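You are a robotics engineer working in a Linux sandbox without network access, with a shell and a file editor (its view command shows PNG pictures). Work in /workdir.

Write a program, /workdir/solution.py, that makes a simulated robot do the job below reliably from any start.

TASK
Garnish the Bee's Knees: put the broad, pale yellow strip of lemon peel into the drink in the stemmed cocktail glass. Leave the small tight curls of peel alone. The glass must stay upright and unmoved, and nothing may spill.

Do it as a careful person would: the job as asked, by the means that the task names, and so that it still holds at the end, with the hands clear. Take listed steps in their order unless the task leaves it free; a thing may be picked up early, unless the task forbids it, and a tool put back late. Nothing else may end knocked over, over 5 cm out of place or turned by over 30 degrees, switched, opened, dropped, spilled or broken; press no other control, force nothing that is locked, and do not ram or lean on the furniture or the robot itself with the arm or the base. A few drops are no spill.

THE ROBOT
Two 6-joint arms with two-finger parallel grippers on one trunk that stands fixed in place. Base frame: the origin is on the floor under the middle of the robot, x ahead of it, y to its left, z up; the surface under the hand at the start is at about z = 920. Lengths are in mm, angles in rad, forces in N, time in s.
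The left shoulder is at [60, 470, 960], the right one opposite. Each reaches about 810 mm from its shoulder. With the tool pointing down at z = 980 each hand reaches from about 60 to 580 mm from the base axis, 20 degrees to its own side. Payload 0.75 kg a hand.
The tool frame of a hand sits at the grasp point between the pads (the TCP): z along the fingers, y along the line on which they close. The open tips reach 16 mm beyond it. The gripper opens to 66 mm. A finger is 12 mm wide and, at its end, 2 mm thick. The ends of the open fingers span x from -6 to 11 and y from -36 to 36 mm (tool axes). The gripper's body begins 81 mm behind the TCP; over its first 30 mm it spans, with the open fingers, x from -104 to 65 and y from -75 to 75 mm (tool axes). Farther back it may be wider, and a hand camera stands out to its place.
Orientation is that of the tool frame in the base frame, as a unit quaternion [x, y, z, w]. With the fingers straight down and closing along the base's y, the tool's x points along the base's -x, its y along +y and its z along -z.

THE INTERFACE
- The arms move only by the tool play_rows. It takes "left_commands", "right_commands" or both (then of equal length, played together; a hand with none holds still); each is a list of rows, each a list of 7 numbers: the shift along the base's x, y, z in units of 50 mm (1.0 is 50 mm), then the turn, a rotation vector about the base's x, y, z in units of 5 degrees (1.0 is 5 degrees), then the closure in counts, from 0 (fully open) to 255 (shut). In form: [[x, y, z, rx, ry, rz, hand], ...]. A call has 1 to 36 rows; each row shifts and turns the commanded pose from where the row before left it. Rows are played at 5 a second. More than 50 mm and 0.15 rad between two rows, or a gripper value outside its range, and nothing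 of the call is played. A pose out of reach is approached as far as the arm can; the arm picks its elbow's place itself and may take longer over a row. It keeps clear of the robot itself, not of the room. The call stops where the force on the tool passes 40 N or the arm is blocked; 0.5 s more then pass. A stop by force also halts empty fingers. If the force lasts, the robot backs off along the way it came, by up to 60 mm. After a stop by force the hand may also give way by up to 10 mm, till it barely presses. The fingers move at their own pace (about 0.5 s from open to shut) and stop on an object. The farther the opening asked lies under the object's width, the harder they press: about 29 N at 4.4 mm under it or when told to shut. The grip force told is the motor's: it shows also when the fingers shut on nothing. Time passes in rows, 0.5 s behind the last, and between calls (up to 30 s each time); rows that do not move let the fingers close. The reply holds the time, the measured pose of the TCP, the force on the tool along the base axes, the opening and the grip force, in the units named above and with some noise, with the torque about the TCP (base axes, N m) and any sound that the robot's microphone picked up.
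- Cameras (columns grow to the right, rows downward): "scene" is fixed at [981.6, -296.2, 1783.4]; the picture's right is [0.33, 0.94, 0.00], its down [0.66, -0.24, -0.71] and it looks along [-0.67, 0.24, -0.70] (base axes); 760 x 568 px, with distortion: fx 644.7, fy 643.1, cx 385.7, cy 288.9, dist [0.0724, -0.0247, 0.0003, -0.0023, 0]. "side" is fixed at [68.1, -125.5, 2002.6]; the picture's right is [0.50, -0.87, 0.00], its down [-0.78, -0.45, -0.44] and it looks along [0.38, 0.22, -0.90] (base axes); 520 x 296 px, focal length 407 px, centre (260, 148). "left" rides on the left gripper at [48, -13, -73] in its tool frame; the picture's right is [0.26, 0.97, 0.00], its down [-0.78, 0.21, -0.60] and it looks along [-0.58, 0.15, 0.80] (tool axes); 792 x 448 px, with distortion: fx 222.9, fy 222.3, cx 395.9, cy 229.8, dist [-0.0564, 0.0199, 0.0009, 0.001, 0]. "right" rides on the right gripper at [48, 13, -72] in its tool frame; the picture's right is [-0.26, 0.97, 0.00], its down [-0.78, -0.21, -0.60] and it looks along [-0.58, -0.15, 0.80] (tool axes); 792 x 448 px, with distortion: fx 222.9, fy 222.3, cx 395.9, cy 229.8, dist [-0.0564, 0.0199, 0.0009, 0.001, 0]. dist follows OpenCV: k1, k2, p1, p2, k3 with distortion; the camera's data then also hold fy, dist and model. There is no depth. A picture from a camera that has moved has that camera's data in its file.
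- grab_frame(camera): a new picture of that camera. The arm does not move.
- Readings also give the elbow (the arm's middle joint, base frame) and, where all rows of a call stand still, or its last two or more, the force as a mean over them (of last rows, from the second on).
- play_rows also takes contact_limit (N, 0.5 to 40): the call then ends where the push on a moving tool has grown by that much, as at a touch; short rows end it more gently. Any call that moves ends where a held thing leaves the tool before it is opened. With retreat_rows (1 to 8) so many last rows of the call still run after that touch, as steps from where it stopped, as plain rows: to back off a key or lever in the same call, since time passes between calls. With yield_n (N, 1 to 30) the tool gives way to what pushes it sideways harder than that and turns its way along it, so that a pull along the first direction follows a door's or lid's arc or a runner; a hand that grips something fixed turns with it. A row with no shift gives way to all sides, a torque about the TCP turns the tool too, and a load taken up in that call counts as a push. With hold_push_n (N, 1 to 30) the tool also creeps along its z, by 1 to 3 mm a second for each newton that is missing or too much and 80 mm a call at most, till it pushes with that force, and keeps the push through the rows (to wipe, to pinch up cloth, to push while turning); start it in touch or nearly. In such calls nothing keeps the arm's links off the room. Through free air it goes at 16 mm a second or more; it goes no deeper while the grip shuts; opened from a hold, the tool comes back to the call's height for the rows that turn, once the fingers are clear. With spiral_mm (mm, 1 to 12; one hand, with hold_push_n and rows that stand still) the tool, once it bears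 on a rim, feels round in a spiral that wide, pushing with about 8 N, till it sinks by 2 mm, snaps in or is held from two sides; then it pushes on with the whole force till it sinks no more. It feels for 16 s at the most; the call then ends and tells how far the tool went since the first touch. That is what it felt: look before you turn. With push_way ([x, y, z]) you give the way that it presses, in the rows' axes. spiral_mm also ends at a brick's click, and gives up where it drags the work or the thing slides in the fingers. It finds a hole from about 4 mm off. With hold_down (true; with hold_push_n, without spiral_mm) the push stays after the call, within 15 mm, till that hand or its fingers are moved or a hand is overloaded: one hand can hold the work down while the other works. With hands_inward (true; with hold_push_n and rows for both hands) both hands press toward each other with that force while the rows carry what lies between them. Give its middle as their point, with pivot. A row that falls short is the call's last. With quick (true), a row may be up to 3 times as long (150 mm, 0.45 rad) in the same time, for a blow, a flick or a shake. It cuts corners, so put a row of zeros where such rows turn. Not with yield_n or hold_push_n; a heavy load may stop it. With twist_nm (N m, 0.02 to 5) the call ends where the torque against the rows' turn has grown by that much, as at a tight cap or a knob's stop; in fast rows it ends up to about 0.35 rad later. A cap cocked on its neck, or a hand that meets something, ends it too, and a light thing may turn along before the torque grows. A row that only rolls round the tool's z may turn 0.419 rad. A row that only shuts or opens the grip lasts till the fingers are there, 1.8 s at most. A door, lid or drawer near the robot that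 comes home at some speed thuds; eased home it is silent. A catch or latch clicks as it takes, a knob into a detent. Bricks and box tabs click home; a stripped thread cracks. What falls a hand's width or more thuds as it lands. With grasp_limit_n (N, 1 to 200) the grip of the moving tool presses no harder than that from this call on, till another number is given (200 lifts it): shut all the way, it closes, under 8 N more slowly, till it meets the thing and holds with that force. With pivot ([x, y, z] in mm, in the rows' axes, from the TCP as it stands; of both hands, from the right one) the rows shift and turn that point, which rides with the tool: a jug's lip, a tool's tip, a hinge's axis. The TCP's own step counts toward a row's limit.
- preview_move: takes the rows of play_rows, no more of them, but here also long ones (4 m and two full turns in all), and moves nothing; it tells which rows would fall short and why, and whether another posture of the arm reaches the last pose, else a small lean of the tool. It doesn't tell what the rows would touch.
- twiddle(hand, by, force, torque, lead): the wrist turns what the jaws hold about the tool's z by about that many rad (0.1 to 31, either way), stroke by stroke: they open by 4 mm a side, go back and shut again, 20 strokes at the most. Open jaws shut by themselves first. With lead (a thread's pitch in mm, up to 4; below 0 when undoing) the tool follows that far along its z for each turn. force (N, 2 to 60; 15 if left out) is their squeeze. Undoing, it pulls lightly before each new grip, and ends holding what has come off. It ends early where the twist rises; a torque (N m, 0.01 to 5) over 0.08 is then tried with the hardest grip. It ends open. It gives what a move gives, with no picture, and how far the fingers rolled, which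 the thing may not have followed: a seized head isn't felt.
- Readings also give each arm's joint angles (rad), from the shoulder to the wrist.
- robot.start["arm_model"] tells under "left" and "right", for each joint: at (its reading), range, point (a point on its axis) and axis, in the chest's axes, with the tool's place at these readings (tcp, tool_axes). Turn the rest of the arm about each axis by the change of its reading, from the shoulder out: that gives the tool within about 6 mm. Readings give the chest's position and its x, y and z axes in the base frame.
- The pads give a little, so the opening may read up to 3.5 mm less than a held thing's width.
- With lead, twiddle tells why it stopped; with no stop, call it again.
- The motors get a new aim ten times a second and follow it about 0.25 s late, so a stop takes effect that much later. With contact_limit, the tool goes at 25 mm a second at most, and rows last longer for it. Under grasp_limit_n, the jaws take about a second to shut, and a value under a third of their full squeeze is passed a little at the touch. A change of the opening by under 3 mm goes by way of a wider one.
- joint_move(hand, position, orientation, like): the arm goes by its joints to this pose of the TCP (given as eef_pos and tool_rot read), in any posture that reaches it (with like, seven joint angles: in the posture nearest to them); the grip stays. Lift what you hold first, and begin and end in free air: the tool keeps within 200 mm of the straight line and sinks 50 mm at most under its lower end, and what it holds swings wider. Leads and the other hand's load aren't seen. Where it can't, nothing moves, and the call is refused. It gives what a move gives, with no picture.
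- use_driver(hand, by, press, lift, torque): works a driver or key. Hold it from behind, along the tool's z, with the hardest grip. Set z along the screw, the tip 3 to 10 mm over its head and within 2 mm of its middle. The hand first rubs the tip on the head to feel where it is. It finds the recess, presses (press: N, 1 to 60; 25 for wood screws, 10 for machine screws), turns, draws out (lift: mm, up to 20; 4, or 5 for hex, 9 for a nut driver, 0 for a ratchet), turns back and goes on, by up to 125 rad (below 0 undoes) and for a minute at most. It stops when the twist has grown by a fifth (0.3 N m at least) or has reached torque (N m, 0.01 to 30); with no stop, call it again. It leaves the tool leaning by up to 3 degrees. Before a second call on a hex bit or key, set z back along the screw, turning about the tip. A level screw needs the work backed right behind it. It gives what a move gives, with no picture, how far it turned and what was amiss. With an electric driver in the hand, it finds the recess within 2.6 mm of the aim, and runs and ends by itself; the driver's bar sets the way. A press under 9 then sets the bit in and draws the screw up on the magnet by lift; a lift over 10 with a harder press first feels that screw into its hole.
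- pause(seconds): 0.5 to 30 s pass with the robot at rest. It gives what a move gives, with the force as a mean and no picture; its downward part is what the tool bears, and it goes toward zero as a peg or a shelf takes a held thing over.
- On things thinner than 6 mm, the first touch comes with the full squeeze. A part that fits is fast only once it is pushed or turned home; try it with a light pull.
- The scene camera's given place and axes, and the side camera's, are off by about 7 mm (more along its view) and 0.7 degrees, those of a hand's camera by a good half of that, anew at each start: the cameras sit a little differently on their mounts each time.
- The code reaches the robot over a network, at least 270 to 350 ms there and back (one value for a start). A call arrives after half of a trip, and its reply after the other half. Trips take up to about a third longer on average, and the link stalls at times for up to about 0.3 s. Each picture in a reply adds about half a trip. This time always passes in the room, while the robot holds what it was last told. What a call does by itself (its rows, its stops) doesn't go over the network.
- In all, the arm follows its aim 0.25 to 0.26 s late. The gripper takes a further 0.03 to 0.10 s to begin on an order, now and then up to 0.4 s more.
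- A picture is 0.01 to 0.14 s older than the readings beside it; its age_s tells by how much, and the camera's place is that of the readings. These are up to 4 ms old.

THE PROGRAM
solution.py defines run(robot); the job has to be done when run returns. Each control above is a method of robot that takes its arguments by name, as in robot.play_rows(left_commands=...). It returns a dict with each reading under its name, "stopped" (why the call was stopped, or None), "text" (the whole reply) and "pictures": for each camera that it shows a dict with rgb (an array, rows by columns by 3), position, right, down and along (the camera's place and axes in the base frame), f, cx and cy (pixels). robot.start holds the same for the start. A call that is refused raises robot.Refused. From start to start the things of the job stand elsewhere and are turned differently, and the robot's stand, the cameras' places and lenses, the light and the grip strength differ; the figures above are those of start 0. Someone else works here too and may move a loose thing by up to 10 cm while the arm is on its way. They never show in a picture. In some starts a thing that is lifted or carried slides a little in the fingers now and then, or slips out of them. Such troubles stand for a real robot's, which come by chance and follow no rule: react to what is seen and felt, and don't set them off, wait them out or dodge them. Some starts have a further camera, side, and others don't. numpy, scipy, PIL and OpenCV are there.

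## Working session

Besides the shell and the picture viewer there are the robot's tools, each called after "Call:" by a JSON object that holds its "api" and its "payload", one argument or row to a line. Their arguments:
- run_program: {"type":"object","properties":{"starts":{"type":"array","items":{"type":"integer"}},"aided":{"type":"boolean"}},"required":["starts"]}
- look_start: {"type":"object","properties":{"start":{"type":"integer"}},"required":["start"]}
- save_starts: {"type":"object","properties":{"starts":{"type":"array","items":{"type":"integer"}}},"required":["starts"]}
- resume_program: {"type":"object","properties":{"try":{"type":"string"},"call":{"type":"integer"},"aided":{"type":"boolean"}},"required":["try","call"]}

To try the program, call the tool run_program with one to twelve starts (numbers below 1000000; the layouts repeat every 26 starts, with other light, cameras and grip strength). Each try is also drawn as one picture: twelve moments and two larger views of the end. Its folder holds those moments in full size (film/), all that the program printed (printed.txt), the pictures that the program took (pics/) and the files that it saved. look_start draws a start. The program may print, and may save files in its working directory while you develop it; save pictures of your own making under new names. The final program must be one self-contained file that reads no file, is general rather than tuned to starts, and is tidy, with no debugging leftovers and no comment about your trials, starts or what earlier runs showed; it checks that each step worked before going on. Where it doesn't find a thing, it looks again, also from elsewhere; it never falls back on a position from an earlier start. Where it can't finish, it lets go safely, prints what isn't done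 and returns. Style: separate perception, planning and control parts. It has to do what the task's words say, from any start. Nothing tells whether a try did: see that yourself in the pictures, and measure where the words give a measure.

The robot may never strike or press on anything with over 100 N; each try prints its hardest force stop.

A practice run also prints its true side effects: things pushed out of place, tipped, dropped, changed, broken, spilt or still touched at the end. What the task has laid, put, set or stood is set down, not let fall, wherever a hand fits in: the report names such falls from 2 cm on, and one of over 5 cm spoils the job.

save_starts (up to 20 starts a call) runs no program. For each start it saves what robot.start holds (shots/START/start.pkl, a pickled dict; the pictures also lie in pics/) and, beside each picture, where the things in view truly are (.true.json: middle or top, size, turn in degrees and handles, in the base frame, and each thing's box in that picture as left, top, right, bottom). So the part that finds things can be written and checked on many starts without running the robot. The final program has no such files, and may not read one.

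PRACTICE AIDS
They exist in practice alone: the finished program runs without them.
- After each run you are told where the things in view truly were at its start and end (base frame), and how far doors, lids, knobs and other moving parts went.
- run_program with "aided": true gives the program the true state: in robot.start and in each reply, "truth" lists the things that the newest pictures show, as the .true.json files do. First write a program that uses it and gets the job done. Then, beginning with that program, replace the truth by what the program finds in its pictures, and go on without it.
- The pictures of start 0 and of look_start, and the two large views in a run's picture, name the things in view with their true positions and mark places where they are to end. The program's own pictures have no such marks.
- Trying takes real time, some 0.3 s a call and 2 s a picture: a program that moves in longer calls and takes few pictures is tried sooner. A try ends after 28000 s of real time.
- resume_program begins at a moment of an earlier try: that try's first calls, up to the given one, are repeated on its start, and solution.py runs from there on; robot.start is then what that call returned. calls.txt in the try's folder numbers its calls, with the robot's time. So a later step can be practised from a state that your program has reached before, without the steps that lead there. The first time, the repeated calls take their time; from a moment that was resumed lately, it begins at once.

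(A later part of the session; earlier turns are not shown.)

```bash
cd /workdir && cat src/00_head.py src/40_job.py
```

```text
"""Garnish a cocktail: put the broad strip of lemon peel into the drink in the stemmed glass.

Lengths are in mm and angles in rad, in the base frame unless a name says otherwise.
The file has four parts: models, perception, planning and control.
"""

import copy
import itertools
from dataclasses import dataclass

import cv2
import numpy as np
from scipy.optimize import least_squares
from scipy.spatial.transform import Rotation

# ======================================================================================
# Models: the things of the job, the arm and the cameras
# ======================================================================================

UP = np.array([0.0, 0.0, 1.0])
COUNTER_Z = 920.0

# The edge of the strip's face from its widest point: it is barrel-shaped, and one end curls up a little.
HALF_EDGE = np.array([[-17.7, 0.0, -0.55], [-17.55, 2.9, -0.3], [-17.0, 5.8, 0.35], [-13.9, 7.6, 0.25],
                      [-10.8, 8.95, 0.05], [-7.65, 9.9, -0.25], [-4.55, 10.5, -0.5], [-1.4, 10.8, -0.75],
                      [1.7, 10.8, -0.95], [4.8, 10.45, -1.0], [7.95, 9.9, -0.9], [11.05, 9.15, -0.6],
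                      [14.15, 8.2, -0.05], [17.3, 7.1, 0.8], [20.4, 5.85, 2.0], [20.05, 2.9, 1.5], [19.9, 0.0, 1.35]])
STRIP_EDGE = np.vstack([HALF_EDGE, HALF_EDGE[-2:0:-1] * [1, -1, 1]])
STRIP_LENGTH, STRIP_WIDTH = 37.5, 21.5
STRIP_SPREAD = np.array([10.0, 5.2])  # standard deviations of its area, along and across
STRIP_RISE = 4.0  # its face above the surface that it lies on
STRIP_Z = COUNTER_Z + STRIP_RISE

GLASS_HEIGHT, BOWL_DEPTH = 118.0, 48.0
RIM_RADIUS = 43.3
FOOT_RADIUS = 34.0
DRINK_RADIUS, DRINK_BELOW_RIM = 42.3, 11.3
RIM_Z = COUNTER_Z + GLASS_HEIGHT

SHOULDER = {"left": np.array([60.0, 470.0, 960.0]), "right": np.array([60.0, -470.0, 960.0])}
UPPER_ARM = np.array([60.0, 0.0, 300.0])
FOREARM = 300.0
WRIST_TO_TCP = 200.0
TIP = np.array([4.5, 0.0, 16.0])  # the point between the fingertips, in the tool frame
HAND_CAMERA = np.array([48.0, 0.0, -72.0])
FULL_OPENING = 66.0
RELEASE_GAP = 4.0  # by which each finger gives way to let go
LONGEST_STRETCH = 598.0  # from the shoulder to the wrist
JOINT_LOW = np.array([-2.9, -1.7, 0.2, -2.9, 0.2, -2.9])
JOINT_HIGH = np.array([2.9, 1.17, 3.0, 2.9, 2.13, 2.9])


def turn(axis, angle):
    """Rotation matrix about the y or z axis."""
    c, s = np.cos(angle), np.sin(angle)
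    if axis == "z":
        return np.array([[c, -s, 0.0], [s, c, 0.0], [0.0, 0.0, 1.0]])
    return np.array([[c, 0.0, s], [0.0, 1.0, 0.0], [-s, 0.0, c]])


def level(heading):
    """Horizontal unit vector."""
    return np.array([np.cos(heading), np.sin(heading), 0.0])


def wrapped(angle, period=2 * np.pi):
    return (angle + period / 2) % period - period / 2


def apart(a, b):
    """Horizontal distance."""
    return float(np.hypot(a[0] - b[0], a[1] - b[1]))


def bearing(side, point):
    """Heading from a shoulder to a point."""
    offset = point[:2] - SHOULDER[side][:2]
    return float(np.arctan2(offset[1], offset[0]))


def tool_frame(heading, tilt):
    """Tool axes with the fingers leaning from straight down toward a heading, both tips level."""
    return turn("z", heading) @ turn("y", -tilt) @ np.diag([-1.0, 1.0, -1.0])


def wrist_place(tip, frame):
    return tip - frame @ (TIP + WRIST_TO_TCP * UP)


def stretch(side, tip, frame):
    return float(np.linalg.norm(wrist_place(tip, frame) - SHOULDER[side]))


def forward_kinematics(side, q):
    """Tip position and tool axes at six joint angles."""
    upper = turn("z", q[0]) @ turn("y", q[1])
    fore = upper @ turn("y", q[2])
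    frame = fore @ turn("z", q[3]) @ turn("y", q[4]) @ turn("z", q[5])
    wrist = SHOULDER[side] + upper @ UPPER_ARM + FOREARM * fore[:, 2]
    return wrist + frame @ (TIP + WRIST_TO_TCP * UP), frame


def inverse_kinematics(side, tip, frame):
    """Joint angles with the elbow up; a wrist beyond reach is drawn in toward the shoulder."""
    wrist = wrist_place(tip, frame) - SHOULDER[side]
    upper, crank = np.linalg.norm(UPPER_ARM), np.arctan2(UPPER_ARM[0], UPPER_ARM[2])
    span = min(np.linalg.norm(wrist), LONGEST_STRETCH + 4)
    bend = np.arccos((span**2 - upper**2 - FOREARM**2) / (2 * upper * FOREARM))
    waist = np.arctan2(wrist[1], wrist[0])
    lean = np.arctan2(np.hypot(wrist[0], wrist[1]), wrist[2])
    lean -= np.arctan2(FOREARM * np.sin(bend), upper + FOREARM * np.cos(bend))
    hand = (turn("z", waist) @ turn("y", lean + bend)).T @ frame
    return np.array([waist, lean - crank, bend + crank, np.arctan2(hand[1, 2], hand[0, 2]),
                     np.arccos(np.clip(hand[2, 2], -1, 1)), np.arctan2(hand[2, 1], -hand[2, 0])])


def reachable(side, tip, frame, limit=LONGEST_STRETCH):
    if stretch(side, tip, frame) > limit:
        return False
    q = inverse_kinematics(side, tip, frame)
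    return bool(np.all(q > JOINT_LOW) and np.all(q < JOINT_HIGH))


def between(start, goal, step, turn_step):
    """Evenly spaced poses from one (tip, frame) to another, without the first."""
    shift = goal[0] - start[0]
    spin = Rotation.from_matrix(goal[1] @ start[1].T).as_rotvec()
    count = max(1, int(np.ceil(max(np.linalg.norm(shift) / step, np.linalg.norm(spin) / turn_step))))
    return [(start[0] + shift * k / count, Rotation.from_rotvec(spin * k / count).as_matrix() @ start[1])
            for k in range(1, count + 1)]


class View:
    """One picture with its camera. A hand's view also knows the tool's pose (tip, frame)."""

    def __init__(self, picture, tip=None, frame=None):
        self.rgb = np.asarray(picture["rgb"], np.float32)
        self.origin = np.array(picture["position"], float)
        self.axes = np.array([picture["right"], picture["down"], picture["along"]], float)
        self.lens = np.array([[picture["f"], 0.0, picture["cx"]],
                              [0.0, picture.get("fy", picture["f"]), picture["cy"]],
                              [0.0, 0.0, 1.0]])
        self.dist = np.array(picture.get("dist", np.zeros(5)), float)
        self.tip, self.frame = tip, frame

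    def project(self, points):
        """Pixels of points; those far outside the field of view get negative ones."""
        local = (np.asarray(points, float) - self.origin) @ self.axes.T
        depth = np.maximum(local[..., 2], 1e-6)
        x, y = np.clip(local[..., 0] / depth, -9, 9), np.clip(local[..., 1] / depth, -9, 9)
        k1, k2, p1, p2, k3 = self.dist
        r2 = x * x + y * y
        gain = 1 + r2 * (k1 + r2 * (k2 + r2 * k3))
        bent = np.stack([x * gain + 2 * p1 * x * y + p2 * (r2 + 2 * x * x),
                         y * gain + 2 * p2 * x * y + p1 * (r2 + 2 * y * y)], -1)
        pixels = bent * np.diag(self.lens)[:2] + self.lens[:2, 2]
        pixels[r2 > 1.5 * np.sum((self.lens[:2, 2] / self.lens[0, 0]) ** 2)] = -99.0
        return pixels

    def shows(self, pixels, margin=1):
        height, width = self.rgb.shape[:2]
        u, v = pixels[..., 0], pixels[..., 1]
        return (u >= margin) & (u < width - 1 - margin) & (v >= margin) & (v < height - 1 - margin)

    def rays(self, pixels):
        flat = cv2.undistortPoints(np.asarray(pixels, float).reshape(-1, 1, 2), self.lens, self.dist)
        rays = np.c_[flat[:, 0], np.ones(len(flat))] @ self.axes
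        return rays / np.linalg.norm(rays, axis=1, keepdims=True)

    def on_plane(self, pixels, z):
        """Where the rays of pixels meet the level plane at height z below the camera."""
        rays = self.rays(pixels)
        return self.origin + rays * (z - self.origin[2]) / np.minimum(rays[:, 2:], -1e-3)

    def pixels_per_mm(self, point):
        return self.lens[0, 0] / max((point - self.origin) @ self.axes[2], 20.0)

    def skewed(self, skew):
        """A hand's view with the hand turned about its tip by a rotation vector."""
        rotation = Rotation.from_rotvec(skew).as_matrix()
        other = copy.copy(self)
        other.origin = self.tip + rotation @ (self.origin - self.tip)
        other.axes, other.frame = self.axes @ rotation.T, rotation @ self.frame
        return other



class Job:
    """The steps of the job, each one checked, and what to do when one fails."""

    MOST_TRIES = 20

    def __init__(self, robot):
        self.robot = robot
        self.cameras = [name for name in ("scene", "side") if name in robot.start["pictures"]]
        room = room_axes(View(robot.start["pictures"]["scene"]))
        self.arms = {side: Arm(robot, side, room) for side in SHOULDER}
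        self.scene = None
        self.held = None  # the grasp by which the strip is held
        self.may_be_in_drink = False
        self.not_strip, self.not_glass = [], []
        self.alarms = self.misses = 0

    def run(self):
        for _ in range(self.MOST_TRIES):
            try:
                if self.advance():
                    self.park()
                    print("Done: the strip of peel is in the drink.")
                    return
            except (Setback, self.robot.Refused) as trouble:
                print(f"Looking again, as {trouble}.")
        self.give_up()

    def advance(self):
        """Take the job on from wherever it stands; True once the strip is seen in the drink."""
        if self.held:
            self.check_held()
        self.survey()
        if not self.held:
            if self.may_be_in_drink or not self.scene.strip:
                return self.check_drink()
            grasp = plan_pick(self.scene)
            if not grasp:
                self.not_strip.append(self.scene.strip.place)
                raise Setback("no hand can get at the strip")
            self.pick(grasp)
        server = plan_server(self.held, self.scene)
        if server != self.held.side:
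            self.pass_on(server)
            return False
        return self.serve()

    def park(self):
        for arm in self.arms.values():
            arm.park()

    def give_up(self):
        try:
            if self.held and self.arms[self.held.side].grips():
                self.pass_on(self.held.side)
            self.park()
        except (Setback, self.robot.Refused) as trouble:
            print(f"Could not tidy up, as {trouble}.")
        print("Not done: the strip of peel was not seen to end in the drink.")

    # ---- Looking ----

    def fixed_views(self):
        return [View(self.robot.grab_frame(camera=name)["pictures"][name]) for name in self.cameras]

    def survey(self):
        """Find the strip and the glass, with the hands' cameras too where the fixed ones leave doubt."""
        self.park()
        fixed = self.fixed_views()
        strips, glasses = [strip_finds(view) for view in fixed], [glass_finds(view) for view in fixed]
        for side, tip, frame in lookouts():
            strip, glass = likeliest(strips, self.not_strip), likeliest(glasses, self.not_glass)
            if glass and glass.merit > 0.17 and (self.held or self.may_be_in_drink or strip and strip.merit > 3.0):
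                break
            self.arms[side].move(tip, frame)
            view = self.arms[side].look()
            strips.append(strip_finds(view))
            glasses.append(glass_finds(view))
            self.arms[side].park()
        strip, glass = likeliest(strips, self.not_strip), likeliest(glasses, self.not_glass)
        if not glass:
            raise Setback("the glass wasn't found")
        strip = strip if strip and strip.merit > 1.5 and not self.held else None
        self.scene = Scene(strip, glass, Clutter(fixed, strip, glass), strips, glasses)

    def check_unmoved(self):
        """Make sure that the strip and the glass still stand as planned for."""
        views, scene = self.fixed_views(), self.scene
        if has_moved(scene.strip.place, scene.strip_finds, [strip_finds(view) for view in views]):
            self.raise_alarm("the strip has been moved")
        if has_moved(scene.glass.place, scene.glass_finds, [glass_finds(view) for view in views]):
            self.raise_alarm("the glass has been moved")

    def raise_alarm(self, reason):
        """Have the grasp planned anew, unless that has happened so often that the views just disagree."""
        self.alarms += 1
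        if self.alarms <= 5:
            raise Setback(reason)

    # ---- Taking the strip ----

    def pick(self, grasp):
        arm, strip = self.arms[grasp.side], self.scene.strip
        arm.open_to(grasp.opening)
        centre = strip.place
        for stage, doubt in enumerate((70.0, 25.0, 12.0, 12.0)):
            pose = grasp.path(centre)[stage]
            arm.move(*pose, FAST if stage < 2 else SLOW)
            arm.way_back.append(pose)
            seen = sight_strip(arm.look(), centre, 70.0)
            if stage in (0, 2):
                self.check_unmoved()
            if not seen:
                self.not_strip.append(strip.place)
                raise Setback("the hand's camera doesn't show the strip where it was seen")
            if apart(seen.centre, centre) > doubt or abs(wrapped(seen.heading - strip.heading, np.pi)) > 0.3:
                self.raise_alarm("the strip doesn't lie as planned for")
            centre = seen.centre
        self.straddle(arm, grasp, centre)
        arm.shut_on(grasp.span)
        if not -1.6 - 0.5 * self.misses < arm.opening - grasp.span < 2.0 + 0.5 * self.misses:
            self.misses = min(self.misses + 1, 6)
            arm.open_to(grasp.opening)
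            raise Setback("the fingers didn't get the strip by its middle")
        self.held = grasp
        arm.way_back[:2] = grasp.loaded_path(centre, self.scene)[:2]
        arm.withdraw()
        self.check_held()

    def straddle(self, arm, grasp, centre):
        """Stand the open fingers on the counter on both sides of the strip."""
        for leeway in (1.0, 1.0, 1.3, 1.6):
            above, touch = grasp.path(centre)[-2:]
            if apart(arm.tip, above[0]) > 2.5:
                arm.settle(*above, tolerance=2.5)
            arm.touch_down(*touch)
            seen = sight_strip(arm.look(), centre + (arm.tip[2] - touch[0][2]) * UP, 25.0)
            if seen:
                centre = seen.centre
                ahead, aside, above_by = turn("z", -grasp.heading) @ (arm.tip - grasp.path(centre)[-1][0])
                if max(abs(ahead) / 2.8, abs(aside) / 5.5, above_by / 2.0) < leeway:
                    return
            arm.move(*raised(arm.side, (arm.tip, grasp.frame), 18.0 * UP), SLOW)
            if not seen:
                break
        raise Setback("the fingers didn't come down round the strip")

    def check_held(self):
        arm = self.arms[self.held.side]
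        if not arm.grips():
            self.held, self.may_be_in_drink = None, apart(arm.tip, self.scene.glass.place) < 250.0
            arm.open_to(FULL_OPENING)
            raise Setback("the strip is no longer in the fingers")

    def pass_on(self, taker):
        """Set the strip down where the given arm can take it."""
        arm = self.arms[self.held.side]
        arm.withdraw()
        relay = plan_relay(self.held, taker, self.scene)
        if not relay:
            raise Setback("there is no bare spot to set the strip down")
        spot, lowering = relay
        path = lowering.loaded_path(spot, self.scene)
        for tip, frame in path[:-1]:
            arm.move(tip, frame, FAST if tip[2] > COUNTER_Z + 50 else SLOW)
            arm.way_back.append((tip, frame))
        arm.touch_down(*path[-1])
        arm.open_to(lowering.opening)
        self.held = None
        arm.park()

    # ---- Putting it into the drink ----

    def find_rim(self, arm, span):
        """Close in on the glass till two looks agree on its rim; returns the way to serve, the rim and the last view."""
        place, serving, fits, rim = self.scene.glass.place, None, [], None
        for distance in LOOK_RANGES + (145.0, 130.0, 150.0, 130.0):
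            serving = serving or plan_serving(arm.side, place, span, self.scene)
            if not serving:
                raise Setback(f"the glass is out of the {arm.side} arm's reach")
            arm.move(*serving.look_pose(place, distance), SLOW if fits else FAST)
            view = arm.look()
            rims = find_rims(view, np.r_[place[:2], RIM_Z - 3.0], (130.0, 130.0), 10.0, 0.015, (6, 2))
            if not rims or rims[0].score < LEAST_RIM_SCORE:
                self.not_glass.append(self.scene.glass.place)
                raise Setback("the hand's camera doesn't show the glass where it was seen")
            previous, rim = rim, agreed_rim(rims, fits[-2:])
            if apart(rim.centre, place) > 35.0:
                serving = None
            elif distance < 150.0 and np.linalg.norm(rim.centre - previous.centre) < 7.0:
                return serving, rim, view
            place = rim.centre
            fits.append(rims)
        raise Setback("the looks at the glass don't agree")

    def serve(self):
        arm = self.arms[self.held.side]
        serving, rim, _ = self.find_rim(arm, arm.opening)
        self.check_held()
        release = serving.release_pose(rim.centre, arm.opening)
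        arm.way_back = [arm.pose, raised(arm.side, release, 25.0 * UP)]
        arm.move(*arm.way_back[-1], SLOW)
        arm.look()
        arm.move(*raised(arm.side, release, 7.0 * UP), CREEP)
        if arm.settle(*release, CREEP, 2.5) > 6.0:
            raise Setback("the hand didn't get to its place over the drink")
        arm.open_to(arm.opening + 2 * RELEASE_GAP)
        self.held, self.may_be_in_drink = None, True
        arm.withdraw()
        arm.open_to(FULL_OPENING)
        view = arm.look()
        if peel_in_fingers(view) or peel_in_drink(view, rim) < LEAST_PEEL_AREA:
            raise Setback("the strip doesn't show in the drink")
        return True

    def check_drink(self):
        """Look into the glass with the arm that gets there best."""
        serving = cheapest(filter(None, (plan_serving(side, self.scene.glass.place, STRIP_WIDTH, self.scene)
                                         for side in self.arms)))
        if not serving:
            raise Setback("the glass is out of reach")
        _, rim, view = self.find_rim(self.arms[serving.side], STRIP_WIDTH)
        self.may_be_in_drink = False
        if peel_in_drink(view, rim) < LEAST_PEEL_AREA:
            raise Setback("the strip isn't in the drink")
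        return True


def run(robot):
    Job(robot).run()
```

```bash
cd /workdir && cat src/20_plan.py src/30_arm.py
```

```text
# ======================================================================================
# Planning
# ======================================================================================

TRAVEL_Z = RIM_Z + 50.0
EASY_STRETCH = 568.0  # beyond it, the joints' friction reads as ever more force
LOOK_RANGES = (220.0, 160.0, 130.0)
RELAY_COST = 5.0
SURELY_COUNTER_X = 400.0

# The hand as balls (x, y, z, radius in the tool frame); a finger's y counts from its pad.
BODY_BALLS = ([(0, y, -93, 27) for y in (-58, -29, 0, 29, 58)]
              + [(-40, 0, -115, 26), (-82, 0, -110, 33), (50, 0, -80, 22), (30, 0, -105, 24)]
              + [(0, 0, z, 36) for z in (-135, -170, -200)])
FINGER_BALLS = [(4, 2, 10, 6), (4, 5, -4, 10), (2, 10, -22, 16), (3, 12, -45, 22), (0, 12, -68, 24)]


def park_pose(side):
    return np.array([300.0, SHOULDER[side][1], 1140.0]), tool_frame(0.0, 0.0)


def lookouts():
    """Poses from which the hands' cameras see the counter from above."""
    return [(side, np.array([x, sign * y, 1150.0]), tool_frame(-sign * swing, 0.15))
            for x, y, swing in ((350.0, 150.0, 0.5), (370.0, 380.0, 0.0))
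            for side, sign in (("left", 1.0), ("right", -1.0))]


def drawn_in(side, tip, frame, limit=EASY_STRETCH):
    """A pose, moved level toward the shoulder as far as it takes to keep the arm's stretch within a limit."""
    wrist = wrist_place(tip, frame) - SHOULDER[side]
    outward = np.hypot(wrist[0], wrist[1])
    excess = max(outward - np.sqrt(limit**2 - wrist[2] ** 2), 0.0)
    return tip - excess * np.r_[wrist[:2], 0.0] / outward, frame


def raised(side, pose, shift):
    """A pose above another one that strains the arm no more."""
    tip, frame = pose
    return drawn_in(side, tip + shift, frame, max(stretch(side, tip, frame), EASY_STRETCH))


def arm_balls(side, poses, opening):
    """Centres (pose by ball) and radii of balls that cover the hand and the forearm along a path."""
    balls = np.array(BODY_BALLS + [(x, sign * (y + opening / 2), z, radius)
                                   for x, y, z, radius in FINGER_BALLS for sign in (-1, 1)])
    centres = []
    for tip, frame in poses:
        q, wrist = inverse_kinematics(side, tip, frame), wrist_place(tip, frame)
        forearm = (turn("z", q[0]) @ turn("y", q[1] + q[2]))[:, 2]
        centres.append(np.vstack([tip + (balls[:, :3] - TIP) @ frame.T,
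                                  wrist - np.outer([50, 100, 150, 200], forearm)]))
    return np.array(centres), np.r_[balls[:, 3], [34.0] * 4]


def glass_clearance(centres, radii, glass):
    """Least gap between balls and the bowl, stem and foot of the glass."""
    sideways = np.linalg.norm(centres[..., :2] - glass[:2], axis=-1)
    gaps = [np.hypot(np.maximum(sideways - radius, 0), centres[..., 2] - np.clip(centres[..., 2], low, high)) - radii
            for radius, low, high in ((RIM_RADIUS + 2, RIM_Z - BOWL_DEPTH, RIM_Z), (6.0, COUNTER_Z, RIM_Z),
                                      (FOOT_RADIUS, COUNTER_Z, COUNTER_Z + 4))]
    return float(np.min(gaps))


def clutter_cost(centres, radii, clutter):
    """Grows with how deep balls dip into space that may be taken."""
    offsets = np.array([[0, 0, -1], [1, 0, 0], [-1, 0, 0], [0, 1, 0], [0, -1, 0]])
    points = centres[:, :, None] + offsets * (radii + 10)[:, None, None]
    depth = clutter.height_at(points) - np.maximum(points[..., 2], COUNTER_Z)
    return float(np.clip(depth, 0, 40).max(axis=(0, 2)).sum() / 60)


def reach_cost(side, poses):
    if not all(reachable(side, *pose) for pose in poses):
        return np.inf
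    excess = max(stretch(side, *pose) for pose in poses) - EASY_STRETCH
    return (max(excess + 25.0, 0.0) / 45) ** 2 + (max(excess, 0.0) / 15) ** 2


@dataclass
class Grasp:
    """A way of coming down on the strip: to take it, or to set it down."""

    side: str
    heading: float
    tilt: float
    span: float  # of the strip between the fingers: its width or its length
    cost: float = 0.0

    @property
    def frame(self):
        return tool_frame(self.heading, self.tilt)

    @property
    def opening(self):
        return self.span + 22.0

    @property
    def tip_height(self):
        """Of the tip over the counter when the fingers' lower corners touch it."""
        return 4.9 * np.sin(self.tilt) - 0.6 * np.cos(self.tilt)

    def path(self, centre):
        """Poses from the travel height down to the touch, for the strip's centre."""
        frame, ahead = self.frame, level(self.heading)
        touch = centre + (self.tip_height - STRIP_RISE) * UP + 4.5 * ahead
        entry = -frame[:, 2] * (TRAVEL_Z - touch[2]) / np.cos(self.tilt) - 15.0 * ahead
        return [raised(self.side, (touch, frame), shift) for shift in (entry, -85 * frame[:, 2], 42 * UP, 18 * UP, 0.0)]

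    def sweep_cost(self, path, scene):
        """For the reach and the room that a path takes; infinite where it can't be done."""
        cost = reach_cost(self.side, path)
        if np.isinf(cost):
            return cost
        swept = path[:1] + [pose for a, b in zip(path, path[1:]) for pose in between(a, b, 35.0, 1.0)]
        balls = arm_balls(self.side, swept, self.opening)
        clearance = glass_clearance(*balls, scene.glass.place)
        if clearance < 6.0:
            return np.inf
        return cost + (max(32.0 - clearance, 0.0) / 8) ** 2 + clutter_cost(*balls, scene.clutter)

    def path_cost(self, centre, scene):
        off_line = wrapped(self.heading - bearing(self.side, centre))
        return (self.sweep_cost(self.path(centre), scene) + 0.5 * (off_line / np.radians(70)) ** 2
                + 0.5 * ((self.tilt - np.radians(22)) / np.radians(20)) ** 2)

    def loaded_path(self, centre, scene):
        """The path with the strip in the fingers: kept over the counter where there is room for that."""
        path = self.path(centre)
        least_x = min(centre[0], SURELY_COUNTER_X)
        steeper = [drawn_in(self.side, np.r_[max(tip[0], least_x), tip[1:]], frame) for tip, frame in path[:2]]
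        return min(path, steeper + path[2:], key=lambda p: self.sweep_cost(p, scene) + 1.0 * (p is path))


def cheapest(options):
    return min((option for option in options if np.isfinite(option.cost)), key=lambda o: o.cost, default=None)


def plan_grasp(side, centre, axis, scene):
    """The best way for an arm to take a strip whose long axis has the given heading, or None."""
    options = []
    for quarter, slant, tilt in itertools.product(range(4), (0, -10, 10, -20, 20), (0, 10, 20, 30, 35, 40, 45)):
        heading = wrapped(axis + np.radians(90 * quarter + slant))
        lengthwise = quarter % 2 == 1
        if abs(wrapped(heading - bearing(side, centre))) < np.radians(105):
            grasp = Grasp(side, heading, np.radians(tilt), STRIP_LENGTH if lengthwise else STRIP_WIDTH)
            grasp.cost = grasp.path_cost(centre, scene) + (slant / (9 if lengthwise else 14)) ** 2 + 0.8 * lengthwise
            options.append(grasp)
    return cheapest(options)


@dataclass
class Serving:
    """A way of bringing the strip into the glass."""

    side: str
    heading: float
    tilt: float
    cost: float = 0.0

    def look_pose(self, rim_centre, distance):
        """The camera at a distance from the rim, which shows clear of the fingers."""
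        tilt = min(self.tilt, np.radians(50))
        frame, sight = tool_frame(self.heading, tilt), tool_frame(self.heading, tilt + np.radians(9))[:, 2]
        return drawn_in(self.side, rim_centre - distance * sight - frame @ (HAND_CAMERA - TIP), frame)

    def release_pose(self, rim_centre, span):
        """The tips over the middle of the drink, as low as the fingers keep clear of the rim."""
        frame, forward = tool_frame(self.heading, self.tilt), 6.0 * np.sin(self.tilt) * level(self.heading)
        corner, root = np.array(FINGER_EDGES[0][:2]) + [0.0, span / 2 + RELEASE_GAP, 0.0]
        edge = forward + (corner + np.linspace(0, 1.5, 40)[:, None] * (root - corner) - TIP) @ frame.T
        lowest = edge[np.hypot(edge[:, 0], edge[:, 1]) > RIM_RADIUS - 5, 2].min()
        return rim_centre + forward - min(lowest - 6.0, 4.0) * UP, frame


def plan_serving(side, glass, span, scene):
    """The best way for an arm to reach into the glass, or None."""
    options = []
    for swing, tilt in itertools.product((0, -15, 15, -30, 30), np.arange(25, 71, 2.5)):
        serving = Serving(side, bearing(side, glass) + np.radians(swing), np.radians(tilt))
        path = [serving.look_pose(glass, distance) for distance in LOOK_RANGES] + [serving.release_pose(glass, span)]
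        serving.cost = reach_cost(side, path[-1:]) if all(reachable(side, *pose) for pose in path) else np.inf
        if np.isfinite(serving.cost):
            serving.cost += ((swing / 25) ** 2 + 0.5 * ((tilt - 28) / 20) ** 2 + (max(tilt - 50, 0) / 8) ** 2
                             + 0.3 * clutter_cost(*arm_balls(side, path, span), scene.clutter))
            options.append(serving)
    return cheapest(options)


def serving_costs(holder, span, scene):
    """For each arm that can serve, the cost of doing so once the given arm holds the strip."""
    servings = [plan_serving(side, scene.glass.place, span, scene) for side in SHOULDER]
    return {s.side: s.cost + RELAY_COST * (s.side != holder) for s in servings if s}


def plan_pick(scene):
    """The grasp that leads best to the glass, by one arm or by way of both, or None."""
    grasps = list(filter(None, (plan_grasp(side, scene.strip.place, scene.strip.heading, scene) for side in SHOULDER)))
    for grasp in grasps:
        grasp.cost += min(serving_costs(grasp.side, grasp.span, scene).values(), default=np.inf)
    return cheapest(grasps)


def plan_server(held, scene):
    """The arm that is to put the held strip into the glass."""
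    costs = serving_costs(held.side, held.span, scene)
    return min(costs, key=costs.get, default=held.side)


def plan_relay(held, taker, scene):
    """A bare spot between the arms and a way of setting the strip down there for the other arm, or None."""
    spots = [np.r_[place, STRIP_Z] for place in lattice([480.0, 0.0], [90.0, 150.0], 30.0)]
    surroundings = np.pad(lattice([0.0, 0.0], [50.0, 50.0], 10.0), ((0, 0), (0, 1)))
    options = []
    for spot, swing in itertools.product(spots, range(-90, 91, 15)):
        lowering = Grasp(held.side, bearing(held.side, spot) + np.radians(swing), held.tilt, held.span)
        axis = lowering.heading + (np.pi / 2 if held.span == STRIP_LENGTH else 0.0)
        axis = bearing(taker, spot) + wrapped(axis - bearing(taker, spot), np.pi)
        lowering.cost = lowering.path_cost(spot, scene)
        if np.isfinite(lowering.cost):
            takings = [Grasp(taker, axis, np.radians(tilt), STRIP_WIDTH) for tilt in (20, 32, 42)]
            takings += [Grasp(taker, axis + sign * np.pi / 2, np.radians(30), STRIP_LENGTH, 0.8) for sign in (-1, 1)]
            lowering.cost += (min(taking.cost + taking.path_cost(spot, scene) for taking in takings)
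                              + 30.0 * np.mean(scene.clutter.height_at(spot + surroundings) > COUNTER_Z))
            options.append((lowering.cost, spot, lowering))
    cost, spot, lowering = min(options, key=lambda option: option[0], default=(np.inf, None, None))
    return (spot, lowering) if np.isfinite(cost) else None


# ======================================================================================
# Control
# ======================================================================================

ROW_SHIFT, ROW_TURN, MOST_ROWS = 50.0, np.radians(5.0), 36
FAST, SLOW, CREEP = 22.0, 10.0, 4.0  # mm in a row
SHUT = 255.0
GRIP_FORCE = 12.0


class Setback(Exception):
    """A step did not work out; the job goes on from a fresh look."""


def friction_band(side, tip):
    """Least and most lead of each joint's command over its angle, within which it surely sticks."""
    load = apart(tip, SHOULDER[side])
    return (np.radians([-0.12, -0.0036 * load, -0.55, -0.15, -0.15, -0.15]),
            np.radians([0.12, 0.0, 0.0, 0.15, 0.3, 0.15]))


class Arm:
    """One arm: its readings, its camera, and moves that allow for the friction in its joints."""

    def __init__(self, robot, side, room):
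        self.robot, self.side, self.room = robot, side, room
        self.closure = 0.0
        self.lead = np.zeros(6)
        self.way_back = []
        self.read(robot.start)
        self.skew = np.zeros(3)  # rotation vector from the hand as read to the hand as it is
        self.last_look = (np.zeros(3), np.eye(3))
        picture = robot.start["pictures"].get(side) or self.picture()
        self.seat = camera_seat(View(picture, self.tip, self.read_frame), self.opening)

    def read(self, reply):
        self.read_frame = Rotation.from_quat(reply[self.side + "_tool_rot"]).as_matrix()
        self.tip = np.array(reply[self.side + "_eef_pos"], float) + self.read_frame @ TIP
        self.opening = float(reply[self.side + "_width"])

    @property
    def pose(self):
        return self.tip, Rotation.from_rotvec(self.skew).as_matrix() @ self.read_frame

    def picture(self):
        self.play([])
        return self.robot.grab_frame(camera=self.side)["pictures"][self.side]

    def look(self):
        """A new view from the hand, whose true attitude is measured anew in it."""
        view = View(self.picture(), self.tip, self.read_frame)
        view.origin = view.origin + self.read_frame @ self.seat
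        change = np.linalg.norm(view.tip - self.last_look[0]) / 300 + np.linalg.norm(view.frame - self.last_look[1])
        self.skew = squaring_turn(view, self.room, self.skew, np.full(3, 0.005 + 0.05 * min(change, 1.0)))
        self.last_look = (view.tip, view.frame)
        return view.skewed(self.skew)

    def play(self, poses, still_rows=1, **options):
        """Shift and turn the command as from the first of some poses through the others, then stand still."""
        path = poses[:1] + [pose for a, b in zip(poses, poses[1:]) for pose in between(a, b, 35.0, 0.13)]
        rows = []
        for (tip, frame), (next_tip, next_frame) in zip(path, path[1:]):
            shift = next_tip - tip - (next_frame - frame) @ TIP
            spin = Rotation.from_matrix(next_frame @ frame.T).as_rotvec()
            rows.append([*(shift / ROW_SHIFT).tolist(), *(spin / ROW_TURN).tolist(), self.closure])
        rows += [[0.0] * 6 + [self.closure]] * still_rows
        for first in range(0, len(rows), MOST_ROWS):
            reply = self.robot.play_rows(**{self.side + "_commands": rows[first:first + MOST_ROWS]}, **options)
            self.read(reply)
            if reply["stopped"]:
                self.lead = np.zeros(6)
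                raise Setback(f"the {self.side} arm stopped ({reply['stopped']})")

    def move(self, tip, frame, step=FAST):
        """Go straight to a pose. Each joint's command leads by what it takes to get it moving."""
        start, goal = (self.tip, self.read_frame), (tip, Rotation.from_rotvec(-self.skew).as_matrix() @ frame)
        q = inverse_kinematics(self.side, *start)
        poses = [forward_kinematics(self.side, q + self.lead)]
        for pose in between(start, goal, step, 0.1):
            next_q = inverse_kinematics(self.side, *pose)
            self.lead = np.clip(self.lead + 12.0 * (next_q - q), *friction_band(self.side, pose[0]))
            q = next_q
            poses.append(forward_kinematics(self.side, q + self.lead))
        self.play(poses)

    def settle(self, tip, frame, step=SLOW, tolerance=2.0):
        """Go to a pose and correct until the readings agree; returns the distance left."""
        for _ in range(4):
            self.move(tip, frame, step)
            if np.linalg.norm(self.tip - tip) <= tolerance:
                break
        return float(np.linalg.norm(self.tip - tip))

    def nudge(self, rise):
        """Shift the command alone up or down."""
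        self.play([(self.tip, self.read_frame), (self.tip + rise * UP, self.read_frame)], still_rows=2)

    def touch_down(self, tip, frame):
        """Lower the tips to about a given pose, till they rest lightly on the counter."""
        self.move(tip - 5.0 * UP, frame, CREEP)
        aim = tip[2] - 5.0
        while self.tip[2] - aim < 5.5:
            if aim < tip[2] - 30.0:
                raise Setback("the fingers met no counter")
            self.nudge(-3.0)
            aim -= 3.0
        self.nudge(self.tip[2] - aim - 1.0)

    def withdraw(self):
        """Rise to the travel height by the way that led down."""
        while self.way_back:
            tip, frame = self.way_back[-1]
            if tip[2] > self.tip[2] + 5.0:
                self.move(tip, frame, SLOW if self.tip[2] < COUNTER_Z + 40 else FAST)
            self.way_back.pop()

    def park(self):
        self.withdraw()
        if np.linalg.norm(self.tip - park_pose(self.side)[0]) > 45.0:
            self.move(*park_pose(self.side))

    def open_to(self, opening):
        self.closure = float(SHUT * (1 - min(opening / FULL_OPENING, 1.0)))
        self.play([], still_rows=4)

    def shut_on(self, span):
        """Close gently on the counter, with less weight on the tips while they drag short of a span."""
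        self.closure = SHUT
        self.play([], still_rows=4, grasp_limit_n=GRIP_FORCE)
        for _ in range(5):
            if self.opening > span + 2.0:
                self.nudge(2.0)

    def grips(self):
        """Whether the shut fingers are held apart, with peel showing between them."""
        view = self.look()
        return self.closure == SHUT and self.opening > 0.45 * STRIP_WIDTH and peel_in_fingers(view)
```

```bash
cd /workdir && cat src/10_perc.py src/14_scene.py
```

```text
# ======================================================================================
# Perception
# ======================================================================================


def sample(image, pixels):
    """Interpolated values of an image at an array of pixels."""
    flat = pixels.reshape(-1, 2).astype(np.float32)
    count = len(flat)
    grid = np.resize(flat, (-(-count // 1024), 1024, 2))
    values = cv2.remap(image, grid, None, cv2.INTER_LINEAR, borderMode=cv2.BORDER_REPLICATE)
    return values.reshape(-1, *image.shape[2:])[:count].reshape(pixels.shape[:-1] + image.shape[2:])


def lattice(centre, spans, step):
    """Points of a regular grid round a centre, as rows."""
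    lines = [c + step * np.arange(-(s // step), s // step + 1) for c, s in zip(centre, spans)]
    return np.stack(np.meshgrid(*lines, indexing="ij"), -1).reshape(-1, len(lines))


def normals(pixels, next_pixels):
    along = next_pixels - pixels
    along /= np.maximum(np.linalg.norm(along, axis=-1, keepdims=True), 1e-9)
    return np.stack([-along[..., 1], along[..., 0]], -1)


def zero_contour(image, zoom=4):
    """The longest outline of an image's positive regions, in fractions of pixels."""
    fine = cv2.resize(image, None, fx=zoom, fy=zoom, interpolation=cv2.INTER_LINEAR)
    contours, _ = cv2.findContours((fine > 0).astype(np.uint8), cv2.RETR_EXTERNAL, cv2.CHAIN_APPROX_NONE)
    return (max(contours, key=len, default=np.zeros((1, 1, 2)))[:, 0] + 0.5) / zoom - 0.5


def climb(score, start, spread):
    """The nearby peak of a function of rows of parameters, by the cross-entropy method."""
    random, covariance = np.random.default_rng(0), np.diag(np.square(spread))
    for _ in range(12):
        trials = random.multivariate_normal(start, covariance, 200)
        best = trials[np.argsort(score(trials))[-25:]]
        start, covariance = best.mean(axis=0), 0.3 * covariance + 0.9 * np.cov(best.T)
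    return start, float(score(start[None])[0])


def yellowness(rgb):
    return np.minimum(rgb[..., 0], rgb[..., 1]) - rgb[..., 2]


def is_yellow(rgb):
    return (yellowness(rgb) > np.maximum(18.0, 0.11 * rgb.max(axis=-1))) & (rgb[..., 1] > 0.74 * rgb[..., 0])


# ---- The cameras' true poses ---------------------------------------------------------

# Straight edges of a finger as its camera sees them: from, to (tool frame, y from the pad), samples.
FINGER_EDGES = [((9.4, 0.8, 15.4), (16.7, 19.2, -24.0), 14),
                ((9.4, 0.3, 15.6), (-0.3, 0.0, 16.4), 6),
                ((-0.3, 0.0, 16.4), (-14.1, 3.0, -24.0), 14)]


def camera_seat(view, opening):
    """How far a hand's camera sits from its given place (tool axes), from the fingers' outline."""
    def outline(shift):
        edges = np.vstack([np.add(a, np.linspace(0.1 + shift, 0.9 + shift, n)[:, None] * np.subtract(b, a))
                           for a, b, n in FINGER_EDGES]) + [0.0, opening / 2, 0.0]
        return view.tip + (np.vstack([edges, edges * [1, -1, 1]]) - TIP) @ view.frame.T

    points = outline(0.0)
    across = normals(view.project(points), view.project(outline(0.01)))
    seat = np.zeros(3)
    for blur, span, step in ((2.0, 16.5, 1.5), (1.0, 2.0, 0.4)):
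        image = cv2.GaussianBlur(np.sqrt(view.rgb + 4), (0, 0), blur)
        seats = lattice(seat, [span] * 3, step)
        pixels = view.project(points - (seats @ view.frame.T)[:, None])
        edge = np.linalg.norm(sample(image, pixels + blur * across) - sample(image, pixels - blur * across), axis=-1)
        score = np.mean(edge / (edge + 1.2), axis=1)
        seat = seats[score.argmax()]
    return seat


def squaring_turn(view, room, guess, doubts):
    """The rotation vector that lines a view's straight edges up best with the three axes of the room."""
    grey = np.sqrt(255 * view.rgb.mean(axis=2)).astype(np.uint8)
    ends = cv2.createLineSegmentDetector().detect(grey)[0]
    ends = np.zeros((0, 2, 2)) if ends is None else ends.reshape(-1, 2, 2)
    lengths = np.linalg.norm(ends[:, 0] - ends[:, 1], axis=1)
    ends, lengths = ends[lengths > 14], lengths[lengths > 14]
    if not len(ends):
        return guess
    first, second = view.rays(ends[:, 0]), view.rays(ends[:, 1])
    planes, middles = (v / np.linalg.norm(v, axis=1, keepdims=True) for v in (np.cross(first, second), first + second))

    def score(turns, slack=0.005):
        axes = Rotation.from_rotvec(-turns).as_matrix() @ room
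        slants = np.min(np.abs(planes @ axes) / np.sqrt(1.02 - (middles @ axes) ** 2), axis=2)
        support = np.exp(-0.5 * (slants / np.hypot(slack, 0.25 / lengths)) ** 2) @ np.minimum(lengths, 80.0)
        return support - 25.0 * np.sum(((turns - guess) / doubts) ** 2, axis=1)

    turns = lattice(guess, 2.5 * doubts, 0.02)
    return climb(score, turns[score(turns, 0.015).argmax()], [0.01] * 3)[0]


def room_axes(view):
    """The room's axes in the base frame, from a fixed camera's view."""
    return turn("z", -squaring_turn(view, np.eye(3), np.zeros(3), np.array([0.012, 0.012, 0.3]))[2])


# ---- The strip of peel ---------------------------------------------------------------


@dataclass
class Patch:
    """A yellow patch, measured as if it lay flat at a given height."""

    outline: np.ndarray  # pixels
    centre: np.ndarray
    heading: float  # of its long axis
    spread: np.ndarray
    solidity: float
    depth_of_colour: float  # 0 is white, 1 is pure yellow
    hue: float  # green over red
    backdrop: float  # share of its surroundings that is yellow, or brighter than itself

    def misfit(self, tolerance):
        """How unlike the broad strip it is; about 1 for the strip itself."""
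        size = np.sum((np.log(self.spread / STRIP_SPREAD) / tolerance) ** 2)
        return (size + (max(0.95 - self.solidity, 0) / 0.04) ** 2 + (max(0.87 - self.hue, 0) / 0.04) ** 2
                + (2.0 if self.depth_of_colour > 0.62 else 0.0) + 3.0 * self.backdrop)


def flat_shape(view, outline, z):
    """Centre, heading, spread and solidity of an outline laid on the plane at height z."""
    flat = view.on_plane(outline, z)[:, :2]
    middle = flat.mean(axis=0)
    polygon = (flat - middle).astype(np.float32)
    m = cv2.moments(polygon)
    area = max(m["m00"], 1e-6)
    spread = np.sqrt(np.maximum(np.linalg.eigvalsh([[m["mu20"], m["mu11"]], [m["mu11"], m["mu02"]]]) / area, 1e-6))
    centre = np.array([middle[0] + m["m10"] / area, middle[1] + m["m01"] / area, z])
    heading = 0.5 * np.arctan2(2 * m["mu11"], m["mu20"] - m["mu02"])
    return centre, heading, spread[::-1], area / max(cv2.contourArea(cv2.convexHull(polygon)), 1e-6)


def yellow_patches(view, z):
    """All separate yellow patches that lie wholly in a picture."""
    rgb = cv2.GaussianBlur(view.rgb, (0, 0), 0.6)
    mask, yellow, bright = is_yellow(rgb), yellowness(rgb), rgb.max(axis=2)
    count, labels, stats, _ = cv2.connectedComponentsWithStats(mask.astype(np.uint8), connectivity=4)
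    pad, patches = 6, []
    for label in range(1, count):
        left, top, width, height, area = stats[label]
        corners = np.array([[left, top], [left + width - 1, top + height - 1]])
        if not 25 <= area <= 12000 or not view.shows(corners).all():
            continue
        x0, y0 = max(left - pad, 0), max(top - pad, 0)
        box = np.s_[y0:top + height + pad, x0:left + width + pad]
        own = (labels[box] == label).astype(np.uint8)
        near = cv2.dilate(own, np.ones((3, 3), np.uint8))
        around = (cv2.dilate(near, np.ones((9, 9), np.uint8)) > 0) & (near == 0)
        strength = np.percentile(yellow[box][own > 0], 65)
        outline = zero_contour(yellow[box] * near - 0.5 * strength, 3) + [x0, y0]
        if len(outline) < 12 or view.rays(outline)[:, 2].max() > -0.1:
            continue
        own_brightness = np.median(bright[box][own > 0])
        backdrop = np.mean(mask[box][around] | (rgb[box].min(axis=2)[around] > 0.85 * own_brightness))
        red, green, _ = np.median(rgb[box][own > 0], axis=0)
        patches.append(Patch(outline, *flat_shape(view, outline, z), strength / own_brightness, green / red, backdrop))
    return patches


def patch_near(view, expected, radius):
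    """The patch of about the strip's size that lies where the strip is expected, or None."""
    patches = [patch for patch in yellow_patches(view, expected[2])
               if apart(patch.centre, expected) < radius and 0.45 < np.prod(patch.spread / STRIP_SPREAD) < 2.6]
    return min(patches, key=lambda patch: patch.misfit(0.3) + apart(patch.centre, expected) / 10, default=None)


@dataclass
class Sighting:
    """The strip's pose, from the outline of its face in one picture."""

    centre: np.ndarray
    heading: float
    miss: float  # mean distance of the outline from the model's


def face_rays(view, patch):
    """Rays to the edge of a patch's face, which leaves out the deeper yellow of its cut sides."""
    corner = np.maximum(patch.outline.min(axis=0) - 4, 0).astype(int)
    right, bottom = (patch.outline.max(axis=0) + 5).astype(int)
    rgb = view.rgb[corner[1]:bottom, corner[0]:right]
    inside = cv2.fillPoly(np.zeros(rgb.shape[:2], np.uint8), [(patch.outline - corner).round().astype(np.int32)], 1)
    colour = np.median(rgb[inside > 0], axis=0)
    pale = (rgb[..., 2] - 0.77 * colour[2] / colour[1] * rgb[..., 1]) / (0.32 * colour[1])
    bright, yellow = 2.0 * (rgb[..., 1] / colour[1] - 0.72), yellowness(rgb) / yellowness(colour) - 0.5
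    outline = zero_contour(np.min([pale, bright, yellow], axis=0)) + corner
    return view.rays(outline[np.linspace(0, len(outline) - 1, 70).astype(int)])


def sight_strip(view, expected, radius):
    """Fit the strip's shape to the patch near its expected place, so that its size tells its distance.

    A patch that is only roughly like the strip is taken to lie at the expected height. None if there is no such patch.
    """
    patch = patch_near(view, expected, radius)
    if not patch:
        return None
    rays, distance = face_rays(view, patch), np.linalg.norm(patch.centre - view.origin)
    along = (patch.centre - view.origin) / distance
    sideways = np.cross(along, view.axes[1]) / np.linalg.norm(np.cross(along, view.axes[1]))

    def flattened(directions):
        return distance * directions @ np.c_[sideways, np.cross(along, sideways)] / (directions @ along)[:, None]

    def misses(pose, edge):
        attitude = turn("z", pose[3]) @ Rotation.from_rotvec([*pose[4:], 0.0]).as_matrix()
        corners = flattened(pose[:3] + edge @ attitude.T - view.origin)
        sides, offsets = np.roll(corners, -1, axis=0) - corners, flattened(rays)[:, None] - corners
        shares = np.clip(np.sum(offsets * sides, axis=2) / np.sum(sides**2, axis=1), 0.0, 1.0)
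        gaps = np.linalg.norm(offsets - shares[..., None] * sides, axis=2)
        outside = sides[:, 0] * offsets[..., 1] - sides[:, 1] * offsets[..., 0]
        nearest = np.arange(len(rays)), gaps.argmin(axis=1)
        return np.r_[gaps[nearest] * np.sign(outside[nearest]), 0.02 * (pose[2] - expected[2]), 50.0 * pose[4:]]

    def fitted(heading, side_up):
        pose = np.r_[patch.centre, heading, 0.0, 0.0]
        for slack in (1.0, 0.2):
            fit = least_squares(misses, pose, loss="soft_l1", f_scale=slack, x_scale=[1.0] * 3 + [0.05] * 3,
                                max_nfev=30, args=(STRIP_EDGE * [1, 1, side_up],))
            pose = fit.x
        return Sighting(pose[:3], pose[3], float(np.mean(np.abs(fit.fun[:len(rays)]))))

    best = min((fitted(patch.heading + half_turn, side_up) for half_turn in (0.0, np.pi) for side_up in (1, -1)),
               key=lambda sighting: sighting.miss)
    if best.miss < 0.4 and abs(best.centre[2] - expected[2]) < 0.2 * distance:
        return best
    return Sighting(patch.centre, patch.heading, np.inf) if patch.misfit(0.25) < 12.0 else None


def peel_in_fingers(view):
    """Whether yellow shows between the fingertips of a hand's view."""
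    points = view.tip + lattice([0.0, 0.0, -3.0], [6.0, 7.0, 3.0], 1.0) @ view.frame.T
    return bool(np.mean(is_yellow(sample(view.rgb, view.project(points)))) > 0.15)


# ---- The whole counter ---------------------------------------------------------------

WORK_CENTRE, WORK_SPANS = np.array([520.0, 0.0]), np.array([290.0, 620.0])


@dataclass
class Find:
    """A place where the strip or the rim of the glass may be."""

    place: np.ndarray
    merit: float
    heading: float = 0.0


def strip_finds(view):
    tolerance = 0.13 if view.tip is None else 0.2
    return [Find(patch.centre, 10.0 - patch.misfit(tolerance), patch.heading)
            for patch in yellow_patches(view, STRIP_Z)
            if patch.misfit(tolerance) < 10.0 and np.all(np.abs(patch.centre[:2] - WORK_CENTRE) < WORK_SPANS)]


def glass_finds(view):
    if view.tip is None:
        rims = find_rims(view, np.r_[WORK_CENTRE, RIM_Z], WORK_SPANS, 7.0, 0.01, (2, 2, 2, 2))
    else:
        rims = find_rims(view, np.array([WORK_CENTRE[0], view.tip[1], RIM_Z]), (220.0, 260.0), 6.0, 0.015, (3, 3, 3))
    finds = []
    for rim in rims:
        place = view.on_plane(view.project(rim.centre[None]), RIM_Z)[0]
        if rim.score > 0.35 and all(apart(place, find.place) > 40 for find in finds):
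            finds.append(Find(place, rim.score - 0.3))
    return finds


def likeliest(finds_of_views, refuted):
    """The find that the views bear out best together, or None. Places that a closer look refuted count less."""
    finds = list(itertools.chain(*finds_of_views))
    pooled = []
    for find in finds:
        group = [other for other in finds if apart(other.place, find.place) < 45]
        merits = np.array([other.merit for other in group])
        heading = np.angle(merits @ np.exp([2j * other.heading for other in group])) / 2
        discount = 0.4 ** sum(apart(find.place, place) < 45 for place in refuted)
        pooled.append(Find(np.average([other.place for other in group], 0, merits), merits.sum() * discount, heading))
    return max(pooled, key=lambda find: find.merit, default=None)


def has_moved(place, finds_before, finds_now):
    """Whether no fixed camera shows a thing at its place any more, and one shows it somewhere new."""
    elsewhere = False
    for before, now in zip(finds_before, finds_now):
        for old in (find for find in before if apart(find.place, place) < 45):
            if any(apart(find.place, old.place) < 9 for find in now):
                return False
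            elsewhere |= any(find.merit > 0.5 * old.merit and apart(find.place, old.place) < 140
                             and all(apart(find.place, other.place) >= 9 for other in before) for find in now)
    return elsewhere


class Clutter:
    """How high things may stand on the counter: the space that no fixed camera sees as bare."""

    STEP, LAYER, LAYERS = 10.0, 15.0, 21

    def __init__(self, views, strip, glass):
        self.corner = WORK_CENTRE - WORK_SPANS
        shape = (2 * WORK_SPANS // self.STEP + 1).astype(int)
        places = lattice(WORK_CENTRE, WORK_SPANS, self.STEP)
        solid = np.ones((self.LAYERS, len(places)), bool)
        points = np.array([np.c_[places, np.full(len(places), COUNTER_Z + (k + 0.5) * self.LAYER)]
                           for k in range(self.LAYERS)])
        for view in views:
            pixels = view.project(points)
            solid &= (sample(self.busy(view, strip, glass), pixels) > 0) | ~view.shows(pixels)
        self.heights = (COUNTER_Z + self.LAYER * np.cumprod(solid, axis=0).sum(axis=0)).reshape(shape)

    @staticmethod
    def busy(view, strip, glass):
        """Mask of all that has sharp edges, but for the strip and the glass."""
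        scale = view.pixels_per_mm(np.r_[WORK_CENTRE, COUNTER_Z])
        image = cv2.GaussianBlur(np.log(view.rgb + 25), (0, 0), 0.8)
        mask = (np.hypot(cv2.Sobel(image, -1, 1, 0), cv2.Sobel(image, -1, 0, 1)).max(axis=2) > 0.6).astype(np.uint8)
        for patch in yellow_patches(view, STRIP_Z):
            if strip and apart(patch.centre, strip.place) < 35:
                cv2.polylines(mask, [patch.outline.round().astype(np.int32)], True, 0, 9)
        if glass:
            pose = np.r_[glass.place, 0.0, 0.0][None]
            rings = np.vstack([ring_pixels(view, pose, radius + 14, drop, 24)[0] for radius, drop in
                               ((RIM_RADIUS, 0.0), (RIM_RADIUS, 25.0), (FOOT_RADIUS, GLASS_HEIGHT))])
            if rings.min() > -99:
                cv2.fillConvexPoly(mask, cv2.convexHull(rings.round().astype(np.int32)), 0)

        def disc(radius):
            return cv2.getStructuringElement(cv2.MORPH_ELLIPSE, (2 * round(radius * scale) + 1,) * 2)

        return cv2.dilate(cv2.morphologyEx(mask, cv2.MORPH_CLOSE, disc(22)), disc(6))

    def height_at(self, points):
        cells = np.round((points[..., :2] - self.corner) / self.STEP).astype(int)
        inside = np.all((cells >= 0) & (cells < self.heights.shape), axis=-1)
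        cells[~inside] = 0
        return np.where(inside, self.heights[cells[..., 0], cells[..., 1]], COUNTER_Z)


@dataclass
class Scene:
    """What is known of the counter; strip and glass are None where they weren't found."""

    strip: Find
    glass: Find
    clutter: Clutter
    strip_finds: list  # of each view, the fixed ones first
    glass_finds: list
```

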